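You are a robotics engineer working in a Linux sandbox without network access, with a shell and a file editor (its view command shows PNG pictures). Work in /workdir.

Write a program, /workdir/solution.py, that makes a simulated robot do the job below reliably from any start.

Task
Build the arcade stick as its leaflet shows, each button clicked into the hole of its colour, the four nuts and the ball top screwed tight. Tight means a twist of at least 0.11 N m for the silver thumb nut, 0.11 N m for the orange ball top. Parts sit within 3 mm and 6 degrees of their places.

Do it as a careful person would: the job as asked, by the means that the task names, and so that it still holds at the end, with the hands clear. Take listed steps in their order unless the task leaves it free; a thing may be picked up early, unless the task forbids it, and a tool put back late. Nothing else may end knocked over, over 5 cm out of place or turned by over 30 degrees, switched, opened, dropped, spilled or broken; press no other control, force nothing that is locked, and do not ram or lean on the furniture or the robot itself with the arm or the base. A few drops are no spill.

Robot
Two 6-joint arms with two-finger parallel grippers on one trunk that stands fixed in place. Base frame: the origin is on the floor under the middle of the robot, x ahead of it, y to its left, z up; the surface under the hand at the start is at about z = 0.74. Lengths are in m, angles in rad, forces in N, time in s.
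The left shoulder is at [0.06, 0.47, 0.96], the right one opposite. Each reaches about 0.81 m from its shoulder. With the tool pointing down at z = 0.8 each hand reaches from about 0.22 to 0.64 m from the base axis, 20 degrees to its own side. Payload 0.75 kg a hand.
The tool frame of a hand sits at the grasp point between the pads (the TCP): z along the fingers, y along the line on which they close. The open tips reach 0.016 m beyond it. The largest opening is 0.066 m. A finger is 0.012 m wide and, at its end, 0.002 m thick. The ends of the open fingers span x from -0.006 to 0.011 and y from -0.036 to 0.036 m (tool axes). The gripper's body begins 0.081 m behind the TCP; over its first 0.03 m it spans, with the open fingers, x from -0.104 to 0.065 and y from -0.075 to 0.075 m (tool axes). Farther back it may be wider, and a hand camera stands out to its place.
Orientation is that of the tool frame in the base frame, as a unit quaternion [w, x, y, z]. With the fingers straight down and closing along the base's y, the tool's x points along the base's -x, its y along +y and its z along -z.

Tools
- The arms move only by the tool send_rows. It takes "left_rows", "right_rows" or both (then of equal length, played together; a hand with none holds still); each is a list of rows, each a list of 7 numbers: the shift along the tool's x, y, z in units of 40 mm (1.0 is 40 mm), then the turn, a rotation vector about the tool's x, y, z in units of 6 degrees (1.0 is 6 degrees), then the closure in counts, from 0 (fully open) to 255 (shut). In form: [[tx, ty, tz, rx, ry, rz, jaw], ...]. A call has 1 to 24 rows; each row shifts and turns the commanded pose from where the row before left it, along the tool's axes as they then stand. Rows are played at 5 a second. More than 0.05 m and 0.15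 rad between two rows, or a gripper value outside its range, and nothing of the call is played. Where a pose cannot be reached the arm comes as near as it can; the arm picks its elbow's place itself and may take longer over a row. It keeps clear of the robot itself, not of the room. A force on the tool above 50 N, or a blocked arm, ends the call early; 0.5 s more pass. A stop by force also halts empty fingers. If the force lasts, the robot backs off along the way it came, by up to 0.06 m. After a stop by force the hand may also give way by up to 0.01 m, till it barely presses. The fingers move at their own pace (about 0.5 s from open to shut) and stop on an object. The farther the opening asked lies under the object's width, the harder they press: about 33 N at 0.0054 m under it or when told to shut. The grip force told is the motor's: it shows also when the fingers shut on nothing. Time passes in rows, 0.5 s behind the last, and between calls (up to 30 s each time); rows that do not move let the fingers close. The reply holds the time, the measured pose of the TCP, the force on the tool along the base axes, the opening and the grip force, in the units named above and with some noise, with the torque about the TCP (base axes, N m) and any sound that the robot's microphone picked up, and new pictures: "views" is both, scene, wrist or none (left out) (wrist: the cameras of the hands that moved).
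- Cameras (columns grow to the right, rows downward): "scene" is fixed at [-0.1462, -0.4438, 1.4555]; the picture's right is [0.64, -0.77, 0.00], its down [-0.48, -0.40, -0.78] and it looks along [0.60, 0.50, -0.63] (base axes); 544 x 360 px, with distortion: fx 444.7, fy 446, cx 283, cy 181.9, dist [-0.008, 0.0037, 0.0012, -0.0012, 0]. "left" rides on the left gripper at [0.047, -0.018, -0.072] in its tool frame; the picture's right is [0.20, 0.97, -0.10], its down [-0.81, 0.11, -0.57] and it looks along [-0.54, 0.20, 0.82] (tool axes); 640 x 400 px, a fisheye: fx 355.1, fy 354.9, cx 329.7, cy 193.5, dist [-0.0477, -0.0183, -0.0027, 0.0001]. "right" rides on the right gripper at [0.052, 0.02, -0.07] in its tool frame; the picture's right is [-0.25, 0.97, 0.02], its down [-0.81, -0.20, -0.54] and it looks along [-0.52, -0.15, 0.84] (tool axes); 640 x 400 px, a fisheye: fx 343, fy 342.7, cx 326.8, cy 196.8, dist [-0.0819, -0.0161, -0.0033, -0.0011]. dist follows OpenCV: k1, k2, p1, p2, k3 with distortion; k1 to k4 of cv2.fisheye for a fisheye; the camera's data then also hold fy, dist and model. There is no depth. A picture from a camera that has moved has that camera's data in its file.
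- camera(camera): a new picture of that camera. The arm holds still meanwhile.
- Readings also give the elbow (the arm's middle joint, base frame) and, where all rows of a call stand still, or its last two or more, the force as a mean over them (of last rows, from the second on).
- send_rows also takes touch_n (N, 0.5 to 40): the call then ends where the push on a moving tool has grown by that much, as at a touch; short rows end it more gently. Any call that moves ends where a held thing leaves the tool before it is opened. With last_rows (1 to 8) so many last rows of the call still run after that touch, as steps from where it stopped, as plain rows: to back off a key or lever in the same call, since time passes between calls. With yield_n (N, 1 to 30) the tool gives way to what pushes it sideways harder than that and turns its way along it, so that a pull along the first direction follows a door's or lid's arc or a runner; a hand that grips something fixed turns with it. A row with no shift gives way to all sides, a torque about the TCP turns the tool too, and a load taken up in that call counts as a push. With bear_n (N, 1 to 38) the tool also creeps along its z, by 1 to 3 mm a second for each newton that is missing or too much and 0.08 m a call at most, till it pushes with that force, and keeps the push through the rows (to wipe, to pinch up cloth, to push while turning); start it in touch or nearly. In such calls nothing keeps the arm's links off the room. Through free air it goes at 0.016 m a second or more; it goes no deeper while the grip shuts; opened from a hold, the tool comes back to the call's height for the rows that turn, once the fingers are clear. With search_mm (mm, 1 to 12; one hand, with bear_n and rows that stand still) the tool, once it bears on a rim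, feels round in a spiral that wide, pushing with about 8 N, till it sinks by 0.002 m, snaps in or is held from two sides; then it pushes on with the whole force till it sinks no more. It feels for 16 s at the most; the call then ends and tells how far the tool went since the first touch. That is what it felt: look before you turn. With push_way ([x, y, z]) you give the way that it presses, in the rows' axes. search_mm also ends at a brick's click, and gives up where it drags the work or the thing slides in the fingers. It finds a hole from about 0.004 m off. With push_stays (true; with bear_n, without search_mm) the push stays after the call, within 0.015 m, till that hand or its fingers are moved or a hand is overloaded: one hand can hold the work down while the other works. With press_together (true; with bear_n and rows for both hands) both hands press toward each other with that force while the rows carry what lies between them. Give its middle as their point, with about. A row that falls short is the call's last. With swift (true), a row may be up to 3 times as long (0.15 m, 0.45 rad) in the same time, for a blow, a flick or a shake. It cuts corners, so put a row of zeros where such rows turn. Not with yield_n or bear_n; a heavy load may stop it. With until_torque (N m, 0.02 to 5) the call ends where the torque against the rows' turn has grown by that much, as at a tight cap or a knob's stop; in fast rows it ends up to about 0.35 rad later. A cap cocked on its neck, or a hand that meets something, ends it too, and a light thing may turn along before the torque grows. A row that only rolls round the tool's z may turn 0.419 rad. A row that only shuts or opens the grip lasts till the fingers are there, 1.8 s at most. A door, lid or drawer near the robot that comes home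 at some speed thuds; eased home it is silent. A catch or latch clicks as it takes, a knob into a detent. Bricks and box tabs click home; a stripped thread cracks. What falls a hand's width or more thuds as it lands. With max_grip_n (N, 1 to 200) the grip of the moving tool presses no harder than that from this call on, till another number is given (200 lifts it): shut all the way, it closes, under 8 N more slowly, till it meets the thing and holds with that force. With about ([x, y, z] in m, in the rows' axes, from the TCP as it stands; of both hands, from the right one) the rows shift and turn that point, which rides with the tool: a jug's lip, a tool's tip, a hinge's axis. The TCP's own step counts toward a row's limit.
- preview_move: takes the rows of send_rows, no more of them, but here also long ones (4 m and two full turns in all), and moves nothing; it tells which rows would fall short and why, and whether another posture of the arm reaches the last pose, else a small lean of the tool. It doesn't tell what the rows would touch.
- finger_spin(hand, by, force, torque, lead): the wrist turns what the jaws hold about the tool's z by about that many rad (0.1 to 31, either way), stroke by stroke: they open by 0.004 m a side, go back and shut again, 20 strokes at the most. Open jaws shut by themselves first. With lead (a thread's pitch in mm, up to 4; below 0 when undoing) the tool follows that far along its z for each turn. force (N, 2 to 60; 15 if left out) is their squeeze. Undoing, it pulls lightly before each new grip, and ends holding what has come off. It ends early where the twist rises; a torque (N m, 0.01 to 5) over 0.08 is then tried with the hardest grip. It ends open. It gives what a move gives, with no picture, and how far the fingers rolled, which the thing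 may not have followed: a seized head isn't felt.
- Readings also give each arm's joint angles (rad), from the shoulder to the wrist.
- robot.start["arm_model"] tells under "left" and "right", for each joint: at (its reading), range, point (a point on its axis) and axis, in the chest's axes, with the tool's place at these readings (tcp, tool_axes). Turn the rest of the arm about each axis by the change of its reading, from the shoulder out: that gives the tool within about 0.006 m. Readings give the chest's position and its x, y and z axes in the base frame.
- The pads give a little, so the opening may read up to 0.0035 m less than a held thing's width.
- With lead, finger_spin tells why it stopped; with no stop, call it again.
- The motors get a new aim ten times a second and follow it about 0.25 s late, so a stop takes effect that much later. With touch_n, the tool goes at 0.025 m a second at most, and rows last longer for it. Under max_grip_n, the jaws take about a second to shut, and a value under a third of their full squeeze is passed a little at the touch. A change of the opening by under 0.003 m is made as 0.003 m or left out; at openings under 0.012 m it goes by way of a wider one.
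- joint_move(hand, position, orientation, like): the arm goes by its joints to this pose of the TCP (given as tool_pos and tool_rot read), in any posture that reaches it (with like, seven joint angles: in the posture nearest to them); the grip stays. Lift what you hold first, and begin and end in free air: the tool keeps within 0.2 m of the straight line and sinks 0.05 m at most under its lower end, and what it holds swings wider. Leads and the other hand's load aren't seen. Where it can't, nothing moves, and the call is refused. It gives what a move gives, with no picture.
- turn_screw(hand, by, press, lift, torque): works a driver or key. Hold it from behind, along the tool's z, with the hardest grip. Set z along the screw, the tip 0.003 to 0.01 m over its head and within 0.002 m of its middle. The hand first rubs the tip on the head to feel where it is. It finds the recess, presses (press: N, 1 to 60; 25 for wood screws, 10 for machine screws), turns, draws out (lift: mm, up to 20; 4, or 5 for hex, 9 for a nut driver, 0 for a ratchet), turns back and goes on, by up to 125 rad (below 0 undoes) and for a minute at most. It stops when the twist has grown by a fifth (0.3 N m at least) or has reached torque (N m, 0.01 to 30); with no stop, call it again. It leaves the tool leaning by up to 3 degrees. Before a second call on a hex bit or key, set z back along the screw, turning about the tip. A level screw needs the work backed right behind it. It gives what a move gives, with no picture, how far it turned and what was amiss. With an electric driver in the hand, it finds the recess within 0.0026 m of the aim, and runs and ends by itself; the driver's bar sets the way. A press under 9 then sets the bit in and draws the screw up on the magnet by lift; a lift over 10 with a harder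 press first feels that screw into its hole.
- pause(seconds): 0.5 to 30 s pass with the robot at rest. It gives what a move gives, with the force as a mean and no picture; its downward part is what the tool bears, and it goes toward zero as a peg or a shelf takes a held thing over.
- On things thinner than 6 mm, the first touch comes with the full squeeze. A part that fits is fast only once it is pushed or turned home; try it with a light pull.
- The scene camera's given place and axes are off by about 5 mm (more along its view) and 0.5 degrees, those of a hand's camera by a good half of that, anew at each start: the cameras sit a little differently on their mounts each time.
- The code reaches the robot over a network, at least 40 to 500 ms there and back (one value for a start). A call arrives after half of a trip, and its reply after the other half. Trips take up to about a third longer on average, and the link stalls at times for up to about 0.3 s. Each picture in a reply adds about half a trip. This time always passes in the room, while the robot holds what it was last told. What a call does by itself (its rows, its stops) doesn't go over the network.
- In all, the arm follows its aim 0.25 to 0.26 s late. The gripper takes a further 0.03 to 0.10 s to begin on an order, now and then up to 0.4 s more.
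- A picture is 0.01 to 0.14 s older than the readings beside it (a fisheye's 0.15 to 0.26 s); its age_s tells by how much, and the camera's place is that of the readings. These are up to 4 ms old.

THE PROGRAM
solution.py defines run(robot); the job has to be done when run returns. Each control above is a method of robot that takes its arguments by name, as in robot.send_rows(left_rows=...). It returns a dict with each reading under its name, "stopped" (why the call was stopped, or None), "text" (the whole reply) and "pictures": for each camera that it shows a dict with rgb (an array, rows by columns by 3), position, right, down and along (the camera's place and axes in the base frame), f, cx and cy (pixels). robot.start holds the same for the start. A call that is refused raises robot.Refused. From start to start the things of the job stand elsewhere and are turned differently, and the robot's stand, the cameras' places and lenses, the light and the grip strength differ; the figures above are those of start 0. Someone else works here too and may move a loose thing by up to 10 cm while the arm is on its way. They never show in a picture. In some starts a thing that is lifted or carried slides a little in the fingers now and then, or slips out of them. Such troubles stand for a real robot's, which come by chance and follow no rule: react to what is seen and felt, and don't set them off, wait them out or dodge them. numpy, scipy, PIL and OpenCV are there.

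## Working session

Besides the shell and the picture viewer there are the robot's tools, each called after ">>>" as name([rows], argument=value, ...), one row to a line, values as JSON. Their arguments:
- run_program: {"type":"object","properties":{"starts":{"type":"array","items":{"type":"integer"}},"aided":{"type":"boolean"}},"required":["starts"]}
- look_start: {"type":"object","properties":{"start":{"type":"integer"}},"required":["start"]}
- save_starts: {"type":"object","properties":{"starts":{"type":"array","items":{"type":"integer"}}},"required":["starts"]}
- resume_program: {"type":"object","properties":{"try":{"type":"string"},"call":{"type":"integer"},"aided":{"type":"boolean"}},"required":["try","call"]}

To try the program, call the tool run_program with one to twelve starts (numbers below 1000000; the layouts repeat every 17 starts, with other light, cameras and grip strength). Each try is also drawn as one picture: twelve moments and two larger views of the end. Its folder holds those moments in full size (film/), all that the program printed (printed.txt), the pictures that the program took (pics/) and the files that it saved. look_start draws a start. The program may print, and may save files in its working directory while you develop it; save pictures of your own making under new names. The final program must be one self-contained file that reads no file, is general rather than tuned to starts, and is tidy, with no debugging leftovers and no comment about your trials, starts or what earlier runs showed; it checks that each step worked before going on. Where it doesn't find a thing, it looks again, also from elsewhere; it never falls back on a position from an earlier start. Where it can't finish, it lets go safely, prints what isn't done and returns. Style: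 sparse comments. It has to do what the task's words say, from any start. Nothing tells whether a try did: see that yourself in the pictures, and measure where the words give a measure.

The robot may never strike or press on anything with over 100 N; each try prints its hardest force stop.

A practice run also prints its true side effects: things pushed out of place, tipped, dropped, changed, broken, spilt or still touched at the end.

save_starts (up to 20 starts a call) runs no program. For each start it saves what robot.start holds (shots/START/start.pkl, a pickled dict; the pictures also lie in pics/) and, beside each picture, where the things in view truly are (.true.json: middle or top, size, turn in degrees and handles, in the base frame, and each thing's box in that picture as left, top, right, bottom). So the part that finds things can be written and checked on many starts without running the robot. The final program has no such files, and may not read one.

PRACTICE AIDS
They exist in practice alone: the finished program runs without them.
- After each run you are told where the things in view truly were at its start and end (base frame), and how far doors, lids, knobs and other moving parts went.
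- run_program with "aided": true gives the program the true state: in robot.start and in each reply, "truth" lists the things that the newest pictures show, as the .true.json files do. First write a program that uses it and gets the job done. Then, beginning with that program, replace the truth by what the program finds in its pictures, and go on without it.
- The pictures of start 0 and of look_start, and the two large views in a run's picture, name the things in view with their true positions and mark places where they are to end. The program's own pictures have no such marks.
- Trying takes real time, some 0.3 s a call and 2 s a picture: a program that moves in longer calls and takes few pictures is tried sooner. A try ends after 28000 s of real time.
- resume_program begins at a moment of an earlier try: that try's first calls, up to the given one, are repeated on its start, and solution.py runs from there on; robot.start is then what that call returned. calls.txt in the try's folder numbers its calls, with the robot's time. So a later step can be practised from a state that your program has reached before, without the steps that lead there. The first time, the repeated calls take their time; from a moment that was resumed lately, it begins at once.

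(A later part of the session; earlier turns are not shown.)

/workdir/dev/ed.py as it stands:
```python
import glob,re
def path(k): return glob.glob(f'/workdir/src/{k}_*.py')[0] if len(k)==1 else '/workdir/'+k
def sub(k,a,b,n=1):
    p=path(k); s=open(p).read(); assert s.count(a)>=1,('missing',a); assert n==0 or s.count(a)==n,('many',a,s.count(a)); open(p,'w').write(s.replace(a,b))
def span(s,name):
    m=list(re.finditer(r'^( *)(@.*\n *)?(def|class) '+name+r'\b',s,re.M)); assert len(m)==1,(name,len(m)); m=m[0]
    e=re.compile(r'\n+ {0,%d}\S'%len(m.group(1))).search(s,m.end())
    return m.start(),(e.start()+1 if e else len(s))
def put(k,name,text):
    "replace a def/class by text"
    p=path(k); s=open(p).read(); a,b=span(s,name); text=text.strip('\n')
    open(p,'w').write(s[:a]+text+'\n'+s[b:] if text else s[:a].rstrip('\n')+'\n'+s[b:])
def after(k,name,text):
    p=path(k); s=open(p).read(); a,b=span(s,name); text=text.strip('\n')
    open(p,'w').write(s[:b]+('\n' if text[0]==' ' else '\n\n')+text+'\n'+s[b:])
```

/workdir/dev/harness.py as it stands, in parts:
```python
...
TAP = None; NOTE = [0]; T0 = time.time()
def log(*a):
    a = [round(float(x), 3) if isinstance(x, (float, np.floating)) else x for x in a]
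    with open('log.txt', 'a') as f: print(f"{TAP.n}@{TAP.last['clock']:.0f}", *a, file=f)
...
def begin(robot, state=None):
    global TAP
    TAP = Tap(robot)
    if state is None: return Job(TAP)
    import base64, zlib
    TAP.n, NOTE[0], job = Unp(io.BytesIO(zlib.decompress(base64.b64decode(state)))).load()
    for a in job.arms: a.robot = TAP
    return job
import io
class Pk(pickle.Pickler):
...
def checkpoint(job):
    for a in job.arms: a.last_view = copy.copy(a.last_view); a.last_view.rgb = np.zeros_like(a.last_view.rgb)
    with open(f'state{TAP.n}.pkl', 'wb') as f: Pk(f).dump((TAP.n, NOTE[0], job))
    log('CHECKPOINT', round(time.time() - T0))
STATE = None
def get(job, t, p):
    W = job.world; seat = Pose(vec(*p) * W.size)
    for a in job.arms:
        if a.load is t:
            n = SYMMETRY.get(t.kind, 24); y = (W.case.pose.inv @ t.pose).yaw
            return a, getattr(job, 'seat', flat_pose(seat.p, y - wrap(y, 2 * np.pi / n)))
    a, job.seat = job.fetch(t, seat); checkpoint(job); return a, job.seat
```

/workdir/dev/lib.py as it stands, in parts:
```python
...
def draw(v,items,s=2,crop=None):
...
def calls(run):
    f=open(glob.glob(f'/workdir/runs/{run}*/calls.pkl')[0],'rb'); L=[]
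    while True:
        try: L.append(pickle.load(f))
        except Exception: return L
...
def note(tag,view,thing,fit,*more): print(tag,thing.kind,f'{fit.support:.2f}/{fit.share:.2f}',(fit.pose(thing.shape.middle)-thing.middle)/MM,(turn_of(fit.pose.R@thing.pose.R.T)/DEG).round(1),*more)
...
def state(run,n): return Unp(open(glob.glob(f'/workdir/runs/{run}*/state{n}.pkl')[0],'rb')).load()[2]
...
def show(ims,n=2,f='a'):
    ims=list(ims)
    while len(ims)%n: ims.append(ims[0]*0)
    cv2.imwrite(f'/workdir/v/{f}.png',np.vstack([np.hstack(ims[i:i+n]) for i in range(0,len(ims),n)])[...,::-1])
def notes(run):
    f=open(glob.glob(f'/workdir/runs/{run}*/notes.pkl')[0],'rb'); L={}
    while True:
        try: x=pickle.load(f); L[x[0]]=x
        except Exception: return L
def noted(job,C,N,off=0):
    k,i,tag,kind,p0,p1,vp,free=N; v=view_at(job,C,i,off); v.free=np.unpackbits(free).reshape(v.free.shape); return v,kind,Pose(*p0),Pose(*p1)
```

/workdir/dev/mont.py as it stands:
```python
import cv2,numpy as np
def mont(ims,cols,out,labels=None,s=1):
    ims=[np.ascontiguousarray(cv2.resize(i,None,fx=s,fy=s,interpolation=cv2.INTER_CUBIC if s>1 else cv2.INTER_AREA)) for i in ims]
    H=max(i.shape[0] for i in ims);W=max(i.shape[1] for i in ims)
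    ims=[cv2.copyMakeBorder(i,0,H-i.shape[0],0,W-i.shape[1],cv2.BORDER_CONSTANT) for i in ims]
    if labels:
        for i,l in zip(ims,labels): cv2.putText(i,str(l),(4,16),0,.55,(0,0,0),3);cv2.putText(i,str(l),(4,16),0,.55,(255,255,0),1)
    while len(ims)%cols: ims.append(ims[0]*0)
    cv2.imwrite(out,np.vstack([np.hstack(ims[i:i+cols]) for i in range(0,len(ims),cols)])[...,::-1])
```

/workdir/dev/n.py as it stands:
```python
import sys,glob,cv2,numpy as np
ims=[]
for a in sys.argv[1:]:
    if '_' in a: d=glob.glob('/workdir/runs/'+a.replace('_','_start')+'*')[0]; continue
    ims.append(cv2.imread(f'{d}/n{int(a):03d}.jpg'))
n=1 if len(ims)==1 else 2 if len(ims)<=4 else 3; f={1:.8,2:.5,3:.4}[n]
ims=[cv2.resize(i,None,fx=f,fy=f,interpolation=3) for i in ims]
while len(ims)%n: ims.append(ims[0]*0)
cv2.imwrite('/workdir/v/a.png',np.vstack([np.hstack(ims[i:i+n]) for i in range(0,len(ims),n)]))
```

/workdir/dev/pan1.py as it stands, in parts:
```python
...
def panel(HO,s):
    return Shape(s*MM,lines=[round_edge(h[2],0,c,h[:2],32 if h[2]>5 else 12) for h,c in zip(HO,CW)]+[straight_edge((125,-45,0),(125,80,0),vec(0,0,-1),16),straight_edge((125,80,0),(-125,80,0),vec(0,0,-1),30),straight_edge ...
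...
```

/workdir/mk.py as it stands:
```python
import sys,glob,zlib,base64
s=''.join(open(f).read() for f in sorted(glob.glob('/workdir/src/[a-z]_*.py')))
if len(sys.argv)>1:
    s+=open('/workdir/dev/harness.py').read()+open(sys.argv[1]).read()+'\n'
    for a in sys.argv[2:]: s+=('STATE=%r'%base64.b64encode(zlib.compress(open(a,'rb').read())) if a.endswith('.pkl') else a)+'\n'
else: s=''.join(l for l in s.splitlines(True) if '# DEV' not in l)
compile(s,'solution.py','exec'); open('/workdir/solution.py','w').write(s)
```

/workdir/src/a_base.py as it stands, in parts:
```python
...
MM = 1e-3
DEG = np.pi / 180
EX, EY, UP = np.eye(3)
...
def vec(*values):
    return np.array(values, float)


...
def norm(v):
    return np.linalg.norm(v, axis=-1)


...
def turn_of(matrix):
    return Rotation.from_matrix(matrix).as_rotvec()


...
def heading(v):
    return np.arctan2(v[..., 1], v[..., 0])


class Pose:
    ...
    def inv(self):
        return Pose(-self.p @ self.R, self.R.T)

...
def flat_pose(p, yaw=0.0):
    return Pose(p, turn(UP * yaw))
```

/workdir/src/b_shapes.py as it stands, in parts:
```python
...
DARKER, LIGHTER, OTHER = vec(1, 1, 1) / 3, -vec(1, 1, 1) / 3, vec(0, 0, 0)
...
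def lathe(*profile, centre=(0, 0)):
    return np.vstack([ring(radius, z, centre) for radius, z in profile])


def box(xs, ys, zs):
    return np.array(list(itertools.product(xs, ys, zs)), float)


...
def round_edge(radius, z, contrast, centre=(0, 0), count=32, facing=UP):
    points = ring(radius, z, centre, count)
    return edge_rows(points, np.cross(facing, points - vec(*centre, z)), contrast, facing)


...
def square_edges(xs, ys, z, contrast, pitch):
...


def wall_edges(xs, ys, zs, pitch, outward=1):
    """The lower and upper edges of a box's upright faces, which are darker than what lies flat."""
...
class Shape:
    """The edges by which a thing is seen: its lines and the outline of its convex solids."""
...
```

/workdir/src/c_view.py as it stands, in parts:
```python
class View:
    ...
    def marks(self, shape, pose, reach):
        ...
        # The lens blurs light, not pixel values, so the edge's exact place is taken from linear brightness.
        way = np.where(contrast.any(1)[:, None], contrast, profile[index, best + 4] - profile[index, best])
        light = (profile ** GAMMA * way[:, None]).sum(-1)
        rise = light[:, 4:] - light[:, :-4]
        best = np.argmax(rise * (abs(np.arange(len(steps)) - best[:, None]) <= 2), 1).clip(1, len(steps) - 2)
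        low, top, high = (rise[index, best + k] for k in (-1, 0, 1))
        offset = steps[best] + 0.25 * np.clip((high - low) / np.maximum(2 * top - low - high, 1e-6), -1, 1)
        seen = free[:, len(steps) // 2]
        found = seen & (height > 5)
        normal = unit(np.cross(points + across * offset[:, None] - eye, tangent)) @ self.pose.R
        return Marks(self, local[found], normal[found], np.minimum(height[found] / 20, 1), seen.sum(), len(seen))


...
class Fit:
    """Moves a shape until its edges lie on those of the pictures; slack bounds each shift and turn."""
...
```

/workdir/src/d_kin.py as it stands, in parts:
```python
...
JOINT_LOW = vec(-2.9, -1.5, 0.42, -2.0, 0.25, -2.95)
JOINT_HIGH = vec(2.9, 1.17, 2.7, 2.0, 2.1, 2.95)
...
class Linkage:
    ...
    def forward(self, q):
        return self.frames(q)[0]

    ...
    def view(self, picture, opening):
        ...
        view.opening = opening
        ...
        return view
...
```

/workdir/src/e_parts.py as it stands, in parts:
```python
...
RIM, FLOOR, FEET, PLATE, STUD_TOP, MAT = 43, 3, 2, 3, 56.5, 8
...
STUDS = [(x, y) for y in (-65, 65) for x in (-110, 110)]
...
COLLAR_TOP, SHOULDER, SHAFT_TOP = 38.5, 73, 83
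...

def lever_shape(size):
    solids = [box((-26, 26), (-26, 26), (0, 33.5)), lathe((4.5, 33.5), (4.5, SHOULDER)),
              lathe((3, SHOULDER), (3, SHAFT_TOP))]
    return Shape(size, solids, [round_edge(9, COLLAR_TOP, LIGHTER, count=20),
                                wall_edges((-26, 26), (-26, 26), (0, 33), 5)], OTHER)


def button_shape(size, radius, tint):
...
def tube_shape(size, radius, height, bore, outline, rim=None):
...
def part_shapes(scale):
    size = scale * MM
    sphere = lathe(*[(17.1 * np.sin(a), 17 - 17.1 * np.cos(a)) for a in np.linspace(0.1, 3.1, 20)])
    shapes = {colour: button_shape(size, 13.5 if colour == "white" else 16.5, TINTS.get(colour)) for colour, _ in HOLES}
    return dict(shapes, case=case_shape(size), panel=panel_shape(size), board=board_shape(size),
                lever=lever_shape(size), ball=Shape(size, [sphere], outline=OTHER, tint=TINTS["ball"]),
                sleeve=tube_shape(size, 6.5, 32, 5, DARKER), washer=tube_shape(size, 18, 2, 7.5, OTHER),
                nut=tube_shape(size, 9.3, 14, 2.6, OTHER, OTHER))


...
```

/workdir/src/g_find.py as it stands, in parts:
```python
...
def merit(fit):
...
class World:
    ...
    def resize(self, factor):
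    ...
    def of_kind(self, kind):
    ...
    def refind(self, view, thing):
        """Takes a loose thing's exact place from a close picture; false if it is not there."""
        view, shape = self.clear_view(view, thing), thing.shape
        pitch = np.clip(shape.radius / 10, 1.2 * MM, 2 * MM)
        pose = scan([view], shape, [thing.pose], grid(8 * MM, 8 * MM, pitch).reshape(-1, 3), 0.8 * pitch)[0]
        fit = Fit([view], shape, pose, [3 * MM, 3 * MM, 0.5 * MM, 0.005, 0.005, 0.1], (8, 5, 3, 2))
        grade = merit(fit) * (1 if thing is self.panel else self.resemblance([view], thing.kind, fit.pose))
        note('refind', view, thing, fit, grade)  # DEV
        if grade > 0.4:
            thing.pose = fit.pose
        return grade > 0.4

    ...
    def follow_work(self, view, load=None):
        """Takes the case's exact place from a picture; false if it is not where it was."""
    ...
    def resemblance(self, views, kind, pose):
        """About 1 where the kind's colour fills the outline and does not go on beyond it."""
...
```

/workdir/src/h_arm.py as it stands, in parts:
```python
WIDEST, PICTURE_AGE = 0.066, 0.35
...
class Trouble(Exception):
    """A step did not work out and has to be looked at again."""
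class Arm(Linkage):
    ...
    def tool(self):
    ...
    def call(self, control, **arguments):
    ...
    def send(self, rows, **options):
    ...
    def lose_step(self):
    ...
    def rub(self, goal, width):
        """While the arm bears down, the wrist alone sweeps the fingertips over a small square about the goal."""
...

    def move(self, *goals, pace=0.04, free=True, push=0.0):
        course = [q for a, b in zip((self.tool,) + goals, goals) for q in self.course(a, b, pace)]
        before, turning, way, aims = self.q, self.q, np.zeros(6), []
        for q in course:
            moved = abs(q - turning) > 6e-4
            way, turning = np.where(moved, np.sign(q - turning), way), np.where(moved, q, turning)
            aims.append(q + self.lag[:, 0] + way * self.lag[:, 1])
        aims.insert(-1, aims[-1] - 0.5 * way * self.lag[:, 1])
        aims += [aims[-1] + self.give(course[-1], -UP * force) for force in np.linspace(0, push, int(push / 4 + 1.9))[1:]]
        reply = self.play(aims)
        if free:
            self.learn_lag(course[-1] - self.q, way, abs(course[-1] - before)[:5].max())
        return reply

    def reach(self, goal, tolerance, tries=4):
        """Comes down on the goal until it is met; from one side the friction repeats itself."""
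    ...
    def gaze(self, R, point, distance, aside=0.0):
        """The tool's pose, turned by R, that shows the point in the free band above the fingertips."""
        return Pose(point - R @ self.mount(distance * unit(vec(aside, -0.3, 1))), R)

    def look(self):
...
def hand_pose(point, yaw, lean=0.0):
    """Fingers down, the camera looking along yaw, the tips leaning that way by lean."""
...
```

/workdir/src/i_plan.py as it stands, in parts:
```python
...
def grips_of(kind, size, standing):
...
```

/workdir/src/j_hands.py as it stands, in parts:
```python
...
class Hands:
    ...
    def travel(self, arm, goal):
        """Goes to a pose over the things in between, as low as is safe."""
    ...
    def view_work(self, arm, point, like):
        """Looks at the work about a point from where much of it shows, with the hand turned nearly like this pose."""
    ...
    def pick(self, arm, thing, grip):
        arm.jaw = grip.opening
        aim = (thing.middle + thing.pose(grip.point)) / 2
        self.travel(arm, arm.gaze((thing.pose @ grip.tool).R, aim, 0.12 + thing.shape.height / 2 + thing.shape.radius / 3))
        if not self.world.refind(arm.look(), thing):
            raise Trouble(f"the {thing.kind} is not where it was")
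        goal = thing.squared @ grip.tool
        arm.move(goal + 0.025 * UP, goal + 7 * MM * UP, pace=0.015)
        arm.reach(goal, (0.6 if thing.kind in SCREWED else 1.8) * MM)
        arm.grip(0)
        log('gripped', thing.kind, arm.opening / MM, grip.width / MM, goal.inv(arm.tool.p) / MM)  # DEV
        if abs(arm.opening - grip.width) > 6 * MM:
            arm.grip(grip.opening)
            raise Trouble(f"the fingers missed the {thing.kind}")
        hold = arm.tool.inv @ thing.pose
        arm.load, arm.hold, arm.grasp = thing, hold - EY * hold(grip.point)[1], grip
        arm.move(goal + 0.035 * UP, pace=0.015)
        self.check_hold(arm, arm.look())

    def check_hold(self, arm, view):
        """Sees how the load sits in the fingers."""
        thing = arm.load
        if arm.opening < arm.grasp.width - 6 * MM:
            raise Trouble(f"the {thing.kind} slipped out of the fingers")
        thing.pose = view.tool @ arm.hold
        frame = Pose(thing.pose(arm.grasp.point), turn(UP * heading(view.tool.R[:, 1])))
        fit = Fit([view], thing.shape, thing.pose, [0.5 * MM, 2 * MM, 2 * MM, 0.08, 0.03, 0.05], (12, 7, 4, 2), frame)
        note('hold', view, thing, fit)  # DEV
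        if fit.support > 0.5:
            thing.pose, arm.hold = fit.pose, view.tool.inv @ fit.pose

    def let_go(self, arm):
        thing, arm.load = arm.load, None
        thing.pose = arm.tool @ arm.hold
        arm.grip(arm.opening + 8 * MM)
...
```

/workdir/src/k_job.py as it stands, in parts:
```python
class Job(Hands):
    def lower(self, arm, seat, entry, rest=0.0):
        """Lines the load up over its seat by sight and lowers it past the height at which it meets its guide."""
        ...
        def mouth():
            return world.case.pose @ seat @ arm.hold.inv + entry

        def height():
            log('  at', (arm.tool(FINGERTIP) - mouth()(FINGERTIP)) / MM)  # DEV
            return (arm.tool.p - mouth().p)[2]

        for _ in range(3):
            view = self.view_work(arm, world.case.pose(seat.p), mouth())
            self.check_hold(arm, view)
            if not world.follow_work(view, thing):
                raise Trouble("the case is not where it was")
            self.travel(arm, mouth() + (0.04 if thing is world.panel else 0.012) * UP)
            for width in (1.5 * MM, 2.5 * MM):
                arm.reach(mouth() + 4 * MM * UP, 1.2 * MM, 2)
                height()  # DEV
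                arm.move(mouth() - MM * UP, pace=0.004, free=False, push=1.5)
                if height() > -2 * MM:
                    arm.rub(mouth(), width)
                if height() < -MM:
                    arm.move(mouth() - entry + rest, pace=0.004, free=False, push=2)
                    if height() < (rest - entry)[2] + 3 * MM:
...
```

View /workdir/v/a.png

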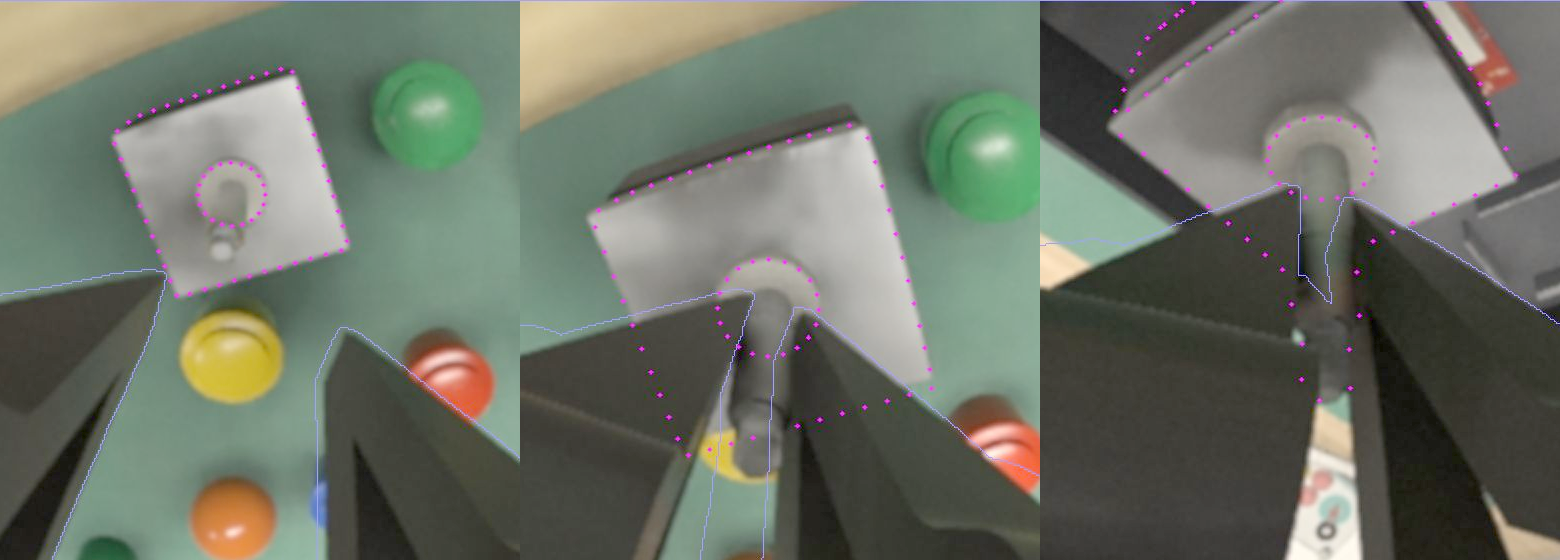

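```bash
cd /workdir && cat > /tmp/e.py <<'E'
import sys; sys.path.insert(0,'/workdir/dev')
from ed import *
put('e','lever_shape','''
def lever_shape(size):
    solids = [box((-26, 26), (-26, 26), (0, 33.5)), lathe((4.5, 33.5), (4.5, SHOULDER)),
              lathe((3, SHOULDER), (3, SHAFT_TOP))]
    return Shape(size, solids, [round_edge(9, COLLAR_TOP, LIGHTER, count=12), wall_edges((-26, 26), (-26, 26), (0, 33), 5),
                                square_edges((-26, 26), (-26, 26), 33.5, OTHER, 2.5)])
''')
put('j','check_hold','''
    def check_hold(self, arm, view):
        """Sees how the load sits in the fingers; a slip is believed only where it fits clearly better."""
        thing = arm.load
        if arm.opening < arm.grasp.width - 6 * MM:
            raise Trouble(f"the {thing.kind} slipped out of the fingers")
        thing.pose = view.tool @ arm.hold
        frame = flat_pose(thing.pose(arm.grasp.point), heading(view.tool.R[:, 1]))
        firm = Fit([view], thing.shape, thing.pose, [0.3 * MM, MM, 0.3 * MM, 0.002, 0.002, 0.02], (8, 5, 3, 2), frame)
        slid = Fit([view], thing.shape, thing.pose, [0.5 * MM, 3 * MM, 3 * MM, 0.03, 0.01, 0.05], (16, 10, 6, 4, 2), frame)
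        fit = slid if slid.support > firm.support + 0.08 else firm
        note('hold', view, thing, fit, firm.support, slid.support)  # DEV
        if fit.support > 0.45:
            thing.pose, arm.hold = fit.pose, view.tool.inv @ fit.pose
''')
E
python3 /tmp/e.py; cat > /tmp/t.py <<'E'
import sys; sys.path.insert(0,'/workdir/dev')
from lib import *
ims=[]
for run,ks in(('022_start104',(2,4,10,12)),('022_start114',(2,4,10,20))):
    job=state(run,45); W=job.world; W.resize(1); C=calls(run); N=notes(run)
    for k in ks:
        v,kind,p0,p1=noted(job,C,N[k]); a=v.arm; t=a.load=W.of_kind(kind)[0]; a.hold=v.tool.inv@p0; a.grasp=grips_of(kind,W.size,1)[0]; a.opening=1
        job.check_hold(a,v); ims.append(draw(v,[(t.shape,t.pose)],1.5)[:350,300:690])
show(ims,4)
E
python3 /tmp/t.py
```

```text
hold board 0.71/0.75 [-0.45  0.16  0.2 ] [0. 0. 0.] 0.7143753518939039 0.7216380862330456
hold board 0.64/0.81 [ 0.47 -0.33  1.1 ] [-0.1 -0.1 -0.5] 0.6362211265526003 0.6562144386145706
hold lever 0.74/0.72 [-0.75  0.06  0.49] [0.  0.  0.1] 0.7434268807289782 0.7348937287349225
hold lever 0.77/0.66 [-0.46  0.24  0.14] [ 0. -0. -0.] 0.7731970972367822 0.8004724511227334
hold board 0.83/0.82 [ 1.12  1.17 -0.03] [ 0.   0.1 -0.7] 0.825474964959308 0.8325811512891904
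hold board 0.69/0.77 [ 1.22 -0.73  1.25] [-0.1 -0.1  0.1] 0.6850128243391003 0.6978330939292015
hold lever 0.74/0.68 [-0.41  0.82  0.98] [-0.1  0.   0.3] 0.7438594946646844 0.7275967508952416
hold panel 0.66/0.38 [-0.18  0.13  0.18] [-0.1 -0.3 -0.7] 0.6577045115962852 0.6629096407571259
```

View /workdir/v/a.png

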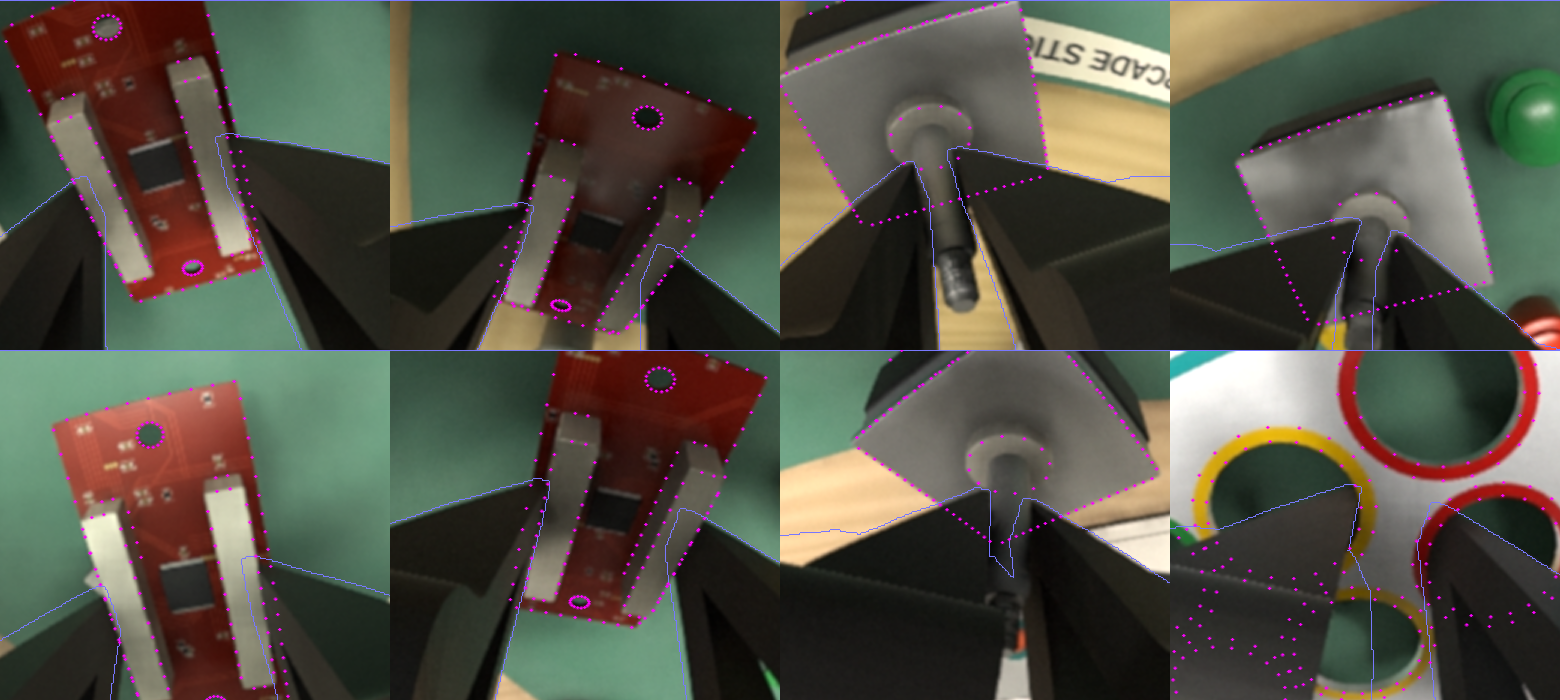

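```bash
cd /workdir && cat > /tmp/e.py <<'E'
import sys; sys.path.insert(0,'/workdir/dev')
from ed import *
sub('k','''            view = self.view_work(arm, world.case.pose(seat.p), mouth())
            self.check_hold(arm, view)
            if not world.follow_work(view, thing):
                raise Trouble("the case is not where it was")
            self.travel(arm, mouth() + (0.04 if thing is world.panel else 0.012) * UP)
''','''            if thing is world.panel:
                self.travel(arm, mouth() + 0.045 * UP)
                self.check_hold(arm, arm.look())
            else:
                view = self.view_work(arm, world.case.pose(seat.p), mouth())
                self.check_hold(arm, view)
                if not world.follow_work(view, thing):
                    raise Trouble("the case is not where it was")
                self.travel(arm, mouth() + 0.012 * UP)
''')
sub('dev/harness.py',"    for a in job.arms: a.robot = TAP\n","    for a in job.arms: a.robot = TAP\n    job.world.resize(1)\n")
E
python3 /tmp/e.py; cat > dev/x5.py <<'E'
def run(robot):
    job=begin(robot,STATE); W=job.world; a=job.arms[0]
    for i in range(2): W.follow_work(job.view_work(a,W.case.pose.p,hand_pose(W.case.pose.p+.2*UP,0)))
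    try:
        t=W.panel; arm,seat=get(job,t,(0,0,RIM)); job.lower(arm,seat,13.5); job.check_hold(arm,arm.look()); job.let_go(arm)
        t.seat=seat; arm.jaw=WIDEST; c=W.case.pose; W.follow_work(job.view_work(a,W.panel.pose.p,hand_pose(W.case.pose.p+.2*UP,0))); log((W.case.pose.p-c.p)/MM)
        checkpoint(job)
    except Trouble as e: log('TROUBLE',e)
E
python3 mk.py dev/x5.py runs/022_start114/state126.pkl
```

```text
(no output)
```

>>> resume_program(try="022_start114", call=126)

```text
start 114: the program ran to its end; ended at 288 s after 23 calls; force stops 0; side effects: none; picture: runs/023_start114/film.png
truly, at the start (base frame, m): encoder board middle [0.546, -0.156, 0.751], turned 141.0 degrees; lever unit middle [0.618, 0.128, 0.778], turned 22.0 degrees; control panel middle [0.475, 0.399, 0.753], turned -1.0 degrees; shaft sleeve middle [0.326, 0.293, 0.753], turned -112.0 degrees; dust washer middle [0.342, 0.127, 0.747], turned 68.0 degrees; silver thumb nut middle [0.305, 0.205, 0.745], turned 75.0 degrees; silver thumb nut middle [0.306, 0.287, 0.745], turned 176.0 degrees; silver thumb nut middle [0.389, 0.292, 0.745], turned 10.0 degrees; silver thumb nut middle [0.372, 0.191, 0.745], turned 100.0 degrees; red arcade button middle [0.35, 0.018, 0.752], turned 96.0 degrees; red arcade button middle [0.287, -0.045, 0.752], turned -160.0 degrees; yellow arcade button middle [0.381, -0.058, 0.752], turned -25.0 degrees; yellow arcade button middle [0.409, -0.007, 0.752], turned 107.0 degrees; green arcade button middle [0.454, -0.084, 0.752], turned -5.0 degrees; green arcade button middle [0.296, 0.043, 0.752], turned 129.0 degrees; blue arcade button middle [0.364, -0.194, 0.752], turned -173.0 degrees
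truly, at the end (base frame, m): encoder board middle [0.485, 0.107, 0.753], turned -94.0 degrees; lever unit middle [0.492, 0.211, 0.783], turned 86.0 degrees; control panel middle [0.488, 0.142, 0.783], turned -94.0 degrees; shaft sleeve middle [0.326, 0.293, 0.753], turned -112.0 degrees; dust washer middle [0.342, 0.127, 0.747], turned 68.0 degrees; silver thumb nut middle [0.305, 0.205, 0.745], turned 75.0 degrees; silver thumb nut middle [0.306, 0.287, 0.745], turned 176.0 degrees; silver thumb nut middle [0.389, 0.292, 0.745], turned 10.0 degrees; silver thumb nut middle [0.372, 0.191, 0.745], turned 100.0 degrees; red arcade button middle [0.35, 0.018, 0.752], turned 96.0 degrees; red arcade button middle [0.287, -0.045, 0.752], turned -160.0 degrees; yellow arcade button middle [0.381, -0.058, 0.752], turned -25.0 degrees; yellow arcade button middle [0.409, -0.007, 0.752], turned 107.0 degrees; green arcade button middle [0.454, -0.084, 0.752], turned -5.0 degrees; green arcade button middle [0.296, 0.043, 0.752], turned 129.0 degrees; blue arcade button middle [0.364, -0.194, 0.752], turned -173.0 degrees
```

```bash
cd /workdir && cat runs/023_start114/log.txt; head -3 runs/023_start114/calls.txt | cut -c1-150;  tail -1 runs/023_start114/calls.txt | cut -c1-150
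```

```text
128@249    #19 work case 0.86/0.38 [-0.87 -4.39  0.26] [-0.1  0.1 -0.4]
130@252    #20 work case 0.91/0.35 [0.1  0.06 0.  ] [ 0.  0. -0.]
130@252 LEG panel left 0 True [473.26 400.04 749.92] [484.4  142.56 780.8 ]
132@256    #21 refind panel 0.82/0.56 [-0.32 -0.45  0.15] [-0.3  0.2  0. ] 0.774
135@261 gripped panel 15.1 15.344 [-0.34 -0.64 -0.7 ]
137@263    #22 hold panel 0.68/0.38 [-0.23  0.43  0.27] [-0.  -0.  -0.2] 0.679 0.679
137@263 CHECKPOINT 211
139@268    #23 hold panel 0.75/0.38 [-0.01 -0.01  0.06] [ 0.   0.  -0.1] 0.747 0.747
141@272   at [-0.78  3.61  1.63]
142@274   at [1.95 0.94 0.47]
143@279   at [ 0.26 -0.79 -2.6 ]
144@281   at [  0.29  -0.15 -12.28]
145@281    #24 hold panel 0.69/0.38 [ 0.03 -0.01 -0.07] [-0.2  0.1 -0. ] 0.693 0.695
149@287    #25 work panel 0.83/0.78 [ 0.03  0.11 -0.11] [ 0.1 -0.   0.1]
149@287 [ 0.27 -0.17  0.54]
149@287 CHECKPOINT 248
1 1.9 s joint_move
2 3.6 s joint_move
3 5.0 s send_rows
149 287.9 s camera
```

```bash
cd /workdir && cat > dev/x5.py <<'E'
def run(robot):
    job=begin(robot,STATE); W=job.world; a=job.arms[0]
    try:
        t=W.of_kind('nut')[0]; arm,seat=get(job,t,(*STUDS[0],RIM+PLATE)); entry=10.5*W.size*UP
        mouth=lambda: W.case.pose@seat@arm.hold.inv+entry
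        def h(s): log(s,(arm.tool.p-mouth().p)/MM,arm.q[5],arm.opening/MM)
        v=job.view_work(arm,W.case.pose(seat.p),mouth()); job.check_hold(arm,v); W.follow_work(v,t); log('hold',arm.hold.p/MM)
        job.travel(arm,mouth()+.012*UP); arm.reach(mouth()+4*MM*UP,.7*MM,3); h('hover'); checkpoint(job)
        arm.move(mouth()-MM*UP,pace=.004,free=False,push=1.5); h('down')
        arm.rub(mouth(),1.5*MM); h('rub'); job.check_hold(arm,arm.look()); checkpoint(job)
        for i in range(4):
            arm.call('finger_spin',hand=arm.side,by=12,lead=1.0,torque=.13); h('spin'); v=arm.look()
            note('spun',v,t,Fit([v],t.shape,t.pose,[.001,.001,.004,.01,.01,.01],(16,10,5,2))); W.follow_work(v,t)
        checkpoint(job)
    except Trouble as e: log('TROUBLE',e)
E
python3 mk.py dev/x5.py runs/023_start114/state149.pkl
```

```text
(no output)
```

>>> resume_program(try="023_start114", call=149, aided=true)

```text
start 114: the program ran to its end; ended at 292 s after 2 calls; force stops 0; side effects: none; picture: runs/024_start114/film.png
truly, at the start (base frame, m): encoder board middle [0.546, -0.156, 0.751], turned 141.0 degrees; lever unit middle [0.618, 0.128, 0.778], turned 22.0 degrees; control panel middle [0.475, 0.399, 0.753], turned -1.0 degrees; shaft sleeve middle [0.326, 0.293, 0.753], turned -112.0 degrees; dust washer middle [0.342, 0.127, 0.747], turned 68.0 degrees; silver thumb nut middle [0.305, 0.205, 0.745], turned 75.0 degrees; silver thumb nut middle [0.306, 0.287, 0.745], turned 176.0 degrees; silver thumb nut middle [0.389, 0.292, 0.745], turned 10.0 degrees; silver thumb nut middle [0.372, 0.191, 0.745], turned 100.0 degrees; red arcade button middle [0.35, 0.018, 0.752], turned 96.0 degrees; red arcade button middle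 [0.287, -0.045, 0.752], turned -160.0 degrees; yellow arcade button middle [0.381, -0.058, 0.752], turned -25.0 degrees; yellow arcade button middle [0.409, -0.007, 0.752], turned 107.0 degrees; green arcade button middle [0.454, -0.084, 0.752], turned -5.0 degrees; green arcade button middle [0.296, 0.043, 0.752], turned 129.0 degrees; blue arcade button middle [0.364, -0.194, 0.752], turned -173.0 degrees
truly, at the end (base frame, m): encoder board middle [0.485, 0.107, 0.753], turned -94.0 degrees; lever unit middle [0.492, 0.211, 0.783], turned 86.0 degrees; control panel middle [0.488, 0.142, 0.783], turned -94.0 degrees; shaft sleeve middle [0.326, 0.293, 0.753], turned -112.0 degrees; dust washer middle [0.342, 0.127, 0.747], turned 68.0 degrees; silver thumb nut middle [0.305, 0.205, 0.745], turned 75.0 degrees; silver thumb nut middle [0.306, 0.287, 0.745], turned 176.0 degrees; silver thumb nut middle [0.389, 0.292, 0.745], turned 10.0 degrees; silver thumb nut middle [0.372, 0.191, 0.745], turned 100.0 degrees; red arcade button middle [0.35, 0.018, 0.752], turned 96.0 degrees; red arcade button middle [0.287, -0.045, 0.752], turned -160.0 degrees; yellow arcade button middle [0.381, -0.058, 0.752], turned -25.0 degrees; yellow arcade button middle [0.409, -0.007, 0.752], turned 107.0 degrees; green arcade button middle [0.454, -0.084, 0.752], turned -5.0 degrees; green arcade button middle [0.296, 0.043, 0.752], turned 129.0 degrees; blue arcade button middle [0.364, -0.194, 0.752], turned -173.0 degrees
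```

```bash
cd /workdir && cat runs/024_start114/log.txt
```

```text
149@288 LEG nut left 0 True [386.67 292.53 736.87] [429.28 252.51 784.13]
151@292    #26 refind nut 0.46/0.88 [ 0.11 -0.41  0.23] [-0.1  0.  -7.1] 0.058
151@292 TROUBLE the nut is not where it was
```

```bash
cd /workdir && python3 dev/n.py 024_114 26
```

```text
(no output)
```

View /workdir/v/a.png

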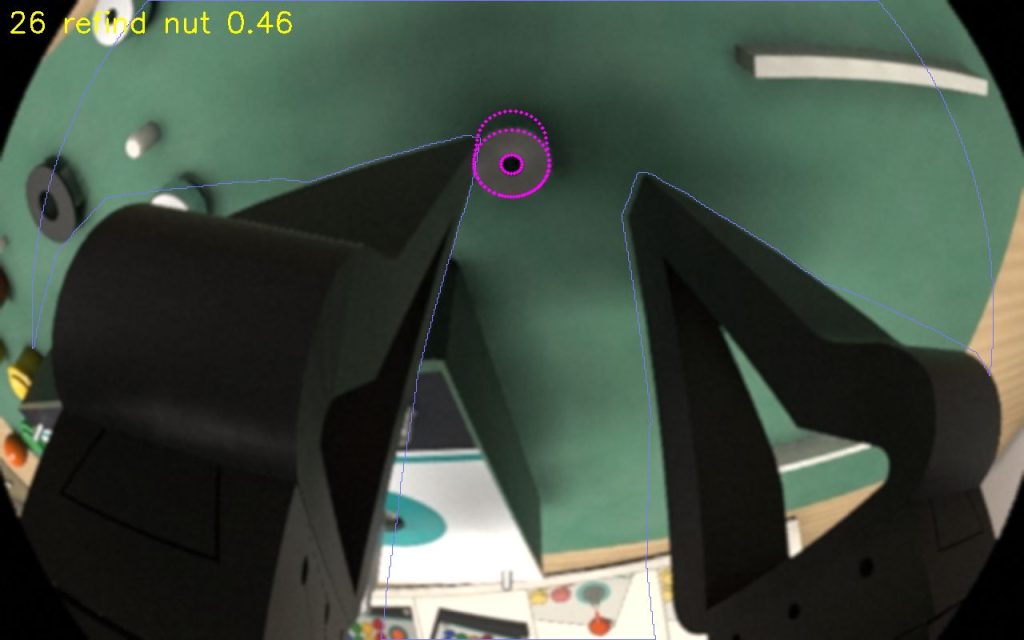

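```bash
cd /workdir && cat > /tmp/e.py <<'E'
import sys; sys.path.insert(0,'/workdir/dev')
from ed import *
sub('h','vec(aside, -0.3, 1)','vec(aside, -0.41, 1)')
sub('c','''        found = seen & (height > 5)
''','''        weight = np.minimum(height / np.clip(4 + 0.2 * profile[index, best + 2].mean(-1), 10, 20), 1)
        found = seen & (weight > 0.3)
''')
sub('c',"np.minimum(height[found] / 20, 1)","weight[found]")
sub('g','''        grade = merit(fit) * (1 if thing is self.panel else self.resemblance([view], thing.kind, fit.pose))
''','''        grade = merit(fit)
''')
E
python3 /tmp/e.py; python3 mk.py dev/x5.py runs/023_start114/state149.pkl
```

```text
(no output)
```

>>> resume_program(try="023_start114", call=149, aided=true)

```text
start 114: the program ran to its end; ended at 540 s after 23 calls; force stops 0; side effects: as panel is still touched; picture: runs/025_start114/film.png
truly, at the start (base frame, m): encoder board middle [0.546, -0.156, 0.751], turned 141.0 degrees; lever unit middle [0.618, 0.128, 0.778], turned 22.0 degrees; control panel middle [0.475, 0.399, 0.753], turned -1.0 degrees; shaft sleeve middle [0.326, 0.293, 0.753], turned -112.0 degrees; dust washer middle [0.342, 0.127, 0.747], turned 68.0 degrees; silver thumb nut middle [0.305, 0.205, 0.745], turned 75.0 degrees; silver thumb nut middle [0.306, 0.287, 0.745], turned 176.0 degrees; silver thumb nut middle [0.389, 0.292, 0.745], turned 10.0 degrees; silver thumb nut middle [0.372, 0.191, 0.745], turned 100.0 degrees; red arcade button middle [0.35, 0.018, 0.752], turned 96.0 degrees; red arcade button middle [0.287, -0.045, 0.752], turned -160.0 degrees; yellow arcade button middle [0.381, -0.058, 0.752], turned -25.0 degrees; yellow arcade button middle [0.409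, -0.007, 0.752], turned 107.0 degrees; green arcade button middle [0.454, -0.084, 0.752], turned -5.0 degrees; green arcade button middle [0.296, 0.043, 0.752], turned 129.0 degrees; blue arcade button middle [0.364, -0.194, 0.752], turned -173.0 degrees
truly, at the end (base frame, m): encoder board middle [0.485, 0.107, 0.753], turned -93.0 degrees; lever unit middle [0.492, 0.211, 0.783], turned 87.0 degrees; control panel middle [0.487, 0.141, 0.783], turned -93.0 degrees; shaft sleeve middle [0.326, 0.293, 0.753], turned -112.0 degrees; dust washer middle [0.342, 0.127, 0.747], turned 68.0 degrees; silver thumb nut middle [0.305, 0.205, 0.745], turned 75.0 degrees; silver thumb nut middle [0.306, 0.287, 0.745], turned 176.0 degrees; silver thumb nut middle [0.431, 0.251, 0.795], turned 38.0 degrees; silver thumb nut middle [0.372, 0.191, 0.745], turned 100.0 degrees; red arcade button middle [0.35, 0.018, 0.752], turned 96.0 degrees; red arcade button middle [0.287, -0.045, 0.752], turned -160.0 degrees; yellow arcade button middle [0.381, -0.058, 0.752], turned -25.0 degrees; yellow arcade button middle [0.409, -0.007, 0.752], turned 107.0 degrees; green arcade button middle [0.454, -0.084, 0.752], turned -5.0 degrees; green arcade button middle [0.296, 0.043, 0.752], turned 129.0 degrees; blue arcade button middle [0.364, -0.194, 0.752], turned -173.0 degrees
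```

```bash
cd /workdir && cat runs/025_start114/log.txt
```

```text
149@288 LEG nut left 0 True [386.67 292.53 736.87] [429.28 252.51 784.13]
151@291    #26 refind nut 0.56/0.96 [0.31 0.04 0.21] [ 0.  -0.  -0.6] 0.557
155@298 gripped nut 17.7 17.942 [0.11 0.22 0.41]
157@299    #27 hold nut 0.41/0.70 [0.57 0.46 0.05] [-0.  0.  0.] 0.407 0.385
157@299 CHECKPOINT 11
159@303    #28 hold nut 0.51/0.73 [ 0.03  0.77 -0.02] [-0.   0.  -0.3] 0.515 0.499
159@303    #29 work panel 0.85/0.45 [ 0.21 -0.23  0.11] [-0. -0.  0.]
159@303 hold [-0.24  0.74 19.8 ]
161@308 hover [ 0.48 -0.28  3.62] 0.035 17.7
161@308 CHECKPOINT 19
162@310 down [-0.48  0.66 -1.86] 0.038 17.7
163@315 rub [ 0.17  0.85 -3.94] 0.046 17.7
164@315    #30 hold nut 0.41/0.73 [ 0.23 -0.14 -0.19] [-0.  -0.  -0.1] 0.41 0.484
164@315 CHECKPOINT 30
165@328       >> finger_spin fingers rolled: 0.419 | strokes: 2 | stopped: the twist at the wrist rose to the torque asked for
165@328 spin [ 0.16 -1.25 -3.96] 0.927 29.1
166@328    #31 spun nut 0.64/1.00 [ 0.23 -2.3  -4.14] [-0.6 -0.2  0.1]
166@328    #32 work panel 0.81/0.74 [-0.14  0.22  0.25] [-0.   0.  -0.1]
167@388       >> finger_spin fingers rolled: 1.798 | strokes: 5
167@388 spin [  0.39  -2.13 -13.28] 3.061 66.0
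168@388    #33 spun nut 0.51/1.00 [ 1.01 -2.07  0.42] [ 0.6  0.  -0.3]
168@388    #34 work panel 0.97/0.03 [-0.19 -1.63 -0.47] [ 0.1 -0.   0.2]
169@477       >> finger_spin fingers rolled: 2.653 | strokes: 4 | stopped: the arm has no room for the strokes
169@477 spin [  1.74   1.01 -12.73] 2.613 17.7
170@477    #35 spun nut 0.60/0.68 [-1.7  -1.94 -3.85] [-0.5  0.4 -0.2]
170@477    #36 work panel 0.66/0.13 [0.48 0.   0.22] [-0.1  0.  -0.1]
171@540       >> finger_spin fingers rolled: 0.052 | strokes: 3
171@540 spin [  8.02   7.01 -11.13] 3.06 64.9
172@540    #37 spun nut 0.52/1.00 [ 1.32 -2.4   0.28] [ 0.1  0.3 -0.1]
172@540    #38 work panel 0.63/0.03 [-1.27 -0.39 -0.21] [ 0.1 -0.   0.1]
172@540 CHECKPOINT 226
```

```bash
cd /workdir; cat > /tmp/t.py <<'E'
import sys; sys.path.insert(0,'/workdir/dev')
from lib import *
C=calls('025_start114')
for i,(n,kw,r) in enumerate(C):
    if i>10 and n=='camera': print(i+149,[t for t in r.get('truth',[]) if 'nut' in t['name'] and t['centre'][2]>.77])
print(C[14][2]['text'])
E
python3 /tmp/t.py;  python3 - <<'E'
import cv2,numpy as np,glob
a=[cv2.imread(f'/workdir/runs/025_start114/n{n:03d}.jpg')[80:480,480:860] for n in(27,28,30,31)]
cv2.imwrite('/workdir/v/a.png',np.uint8((np.hstack(a)/255)**.6*255))
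E
```

```text
164 [{'name': 'silver thumb nut', 'centre': [0.432, 0.252, 0.798], 'size': [0.019, 0.019, 0.013], 'yaw': 3.0, 'tilt': 0, 'foot_top_z': [0.791, 0.805]}]
166 [{'name': 'silver thumb nut', 'centre': [0.431, 0.252, 0.795], 'size': [0.019, 0.019, 0.013], 'yaw': -20.0, 'tilt': 0, 'foot_top_z': [0.789, 0.802]}]
168 [{'name': 'silver thumb nut', 'centre': [0.431, 0.252, 0.795], 'size': [0.019, 0.019, 0.013], 'yaw': -119.0, 'tilt': 0, 'foot_top_z': [0.788, 0.802]}]
170 [{'name': 'silver thumb nut', 'centre': [0.431, 0.251, 0.795], 'size': [0.019, 0.019, 0.013], 'yaw': 44.0, 'tilt': 0, 'foot_top_z': [0.788, 0.802]}]
172 [{'name': 'silver thumb nut', 'centre': [0.431, 0.251, 0.795], 'size': [0.019, 0.019, 0.013], 'yaw': 38.0, 'tilt': 0, 'foot_top_z': [0.788, 0.802]}]
clock: 315.0
left_tool_pos: [0.4313, 0.2524, 0.8124]
left_tool_rot: [-0.001, 0.246, 0.969, -0.03]
left_force: [1.4, -2.2, 1.5]
left_moment: [-0.01, 0.05, -0.1]
left_width: 0.0177
left_finger_force: 30.2
left_joint angles: [0.503, 0.483, 0.0, 1.756, 0.077, 0.892, -0.045]
left_elbow: [0.229, 0.3771, 1.1983]
right_tool_pos: [0.3417, -0.4649, 0.9782]
right_tool_rot: [0.014, 0.016, 0.999, 0.033]
right_force: [4.8, 0.1, 0.8]
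right_moment: [-0.04, 0.03, 0.02]
right_width: 0.0359
right_finger_force: 0.0
right_joint angles: [-0.03, -0.23, 0.0, 2.1, 0.07, 1.248, -0.019]
right_elbow: [0.0501, -0.4699, 1.2661]
left joints allow a turn about the tool's z of: [2.967, -2.967]
chest position: [0.0001, -0.0, 0.96]
chest axes: [[1.0, 0.0, 0.0], [0.0, 1.0, 0.0], [0.0, 0.0, 1.0]]
```

View /workdir/v/a.png

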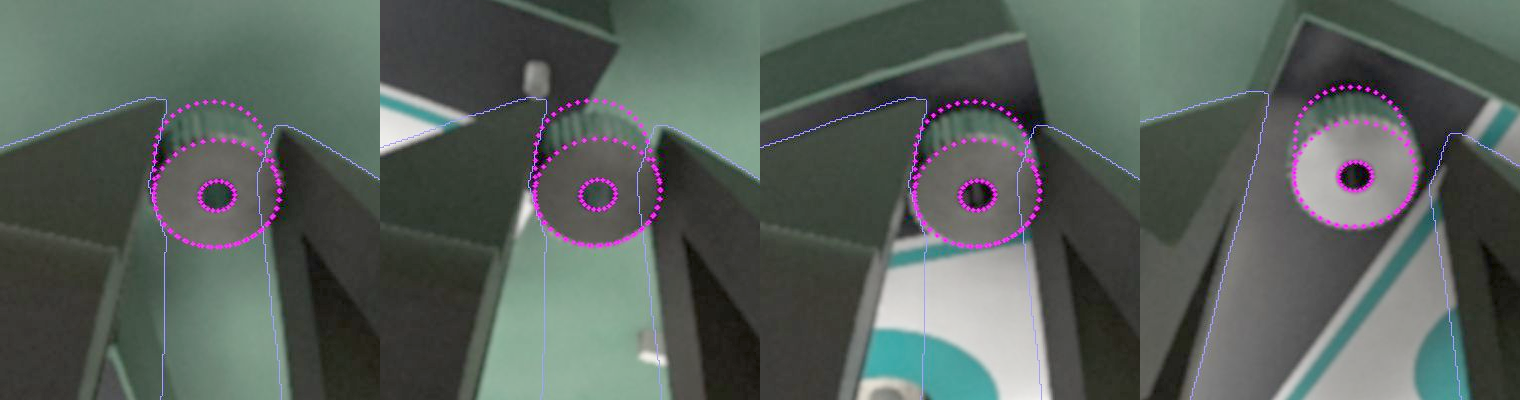

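```bash
cd /workdir && cat > /tmp/e.py <<'E'
import sys; sys.path.insert(0,'/workdir/dev')
from ed import *
put('h','rows_to','''
    def rows_to(self, aim, swift):
        aim = np.clip(aim, JOINT_LOW - 0.1, JOINT_HIGH + 0.04)
        step = self.forward(self.aim).inv @ self.forward(aim)
        count = int(max(norm(step.p) / 0.048, norm(turn_of(step.R)) / (0.43 if swift else 0.145))) + 1
        poses = [self.forward(q) for q in np.linspace(self.aim, aim, count + 1)]
        self.aim = aim
        steps = [a.inv @ b for a, b in zip(poses, poses[1:])]
        return [np.r_[step.p / 0.04, turn_of(step.R) / (6 * DEG)] for step in steps]
''')
put('h','play','''
    def play(self, aims, jaw=None, **options):
        """Sends joint aims as rows, after setting the jaw if one is given."""
        rows = [row for aim in aims for row in self.rows_to(aim, "swift" in options)]
        if jaw is not None:
            self.jaw, rows = jaw, [np.zeros(6)] + rows
        for start in range(0, len(rows), 24):
            reply = self.send(rows[start:start + 24], **options)
            if reply["stopped"] or "short" in reply["text"]:
                self.lose_step()
                raise Trouble(f"the {self.side} arm stopped: {reply['stopped'] or 'out of reach'}")
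        return reply
''')
sub('h',"free=True, push=0.0):","free=True, push=0.0, **options):")
sub('h',"reply = self.play(aims)","reply = self.play(aims, **options)")
sub('e',"tube_shape(size, 9.3,","tube_shape(size, 9.5,")
E
python3 /tmp/e.py; cat > dev/x5.py <<'E'
def tr(name,z=.77):
    r=TAP.camera(camera='scene'); return [(t['centre'],t['yaw'],t['tilt'],t['foot_top_z'][0]) for t in r['truth'] if any(n in t['name'] for n in name.split()) and t['centre'][2]>z]
def run(robot):
    job=begin(robot,STATE); W=job.world; arm=job.arms[0]; t=arm.load
    try:
        c=W.case.pose(job.seat.p)+(4+9.5)*W.size*UP
        P=lambda a: hand_pose(c,y0-a)@Pose(vec(0,0,-11)*MM)
        y0=arm.tool.yaw+np.pi+arm.q[5]
        def h(s,r,a): log(s,(arm.tool.p-P(a).p)/MM,((arm.aim-arm.q)*1e3).round(),arm.opening/MM,r['left_finger_force'],r['left_moment'])
        for i in range(8):
            r=arm.move(P(-2.85),pace=.12,swift=True,jaw=.03); h('back',r,-2.85)
            try: r=arm.move(P(2.85),pace=.12,swift=True,jaw=.0165,free=False,until_torque=.08); h('turn',r,2.85)
            except Trouble as e: log(e,arm.q,TAP.last['left_moment']); break
            finally: log(tr('nut panel'))
            c=c-.7*MM*UP
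        checkpoint(job)
        for i in range(8):
            r=arm.play([arm.aim+np.r_[0,0,0,0,0,.02]],jaw=0); log(arm.q*1e3,r['left_finger_force'],r['left_moment'])
        log(tr('nut panel'))
    except Trouble as e: log('TROUBLE',e)
E
python3 mk.py dev/x5.py runs/025_start114/state164.pkl
```

```text
(no output)
```

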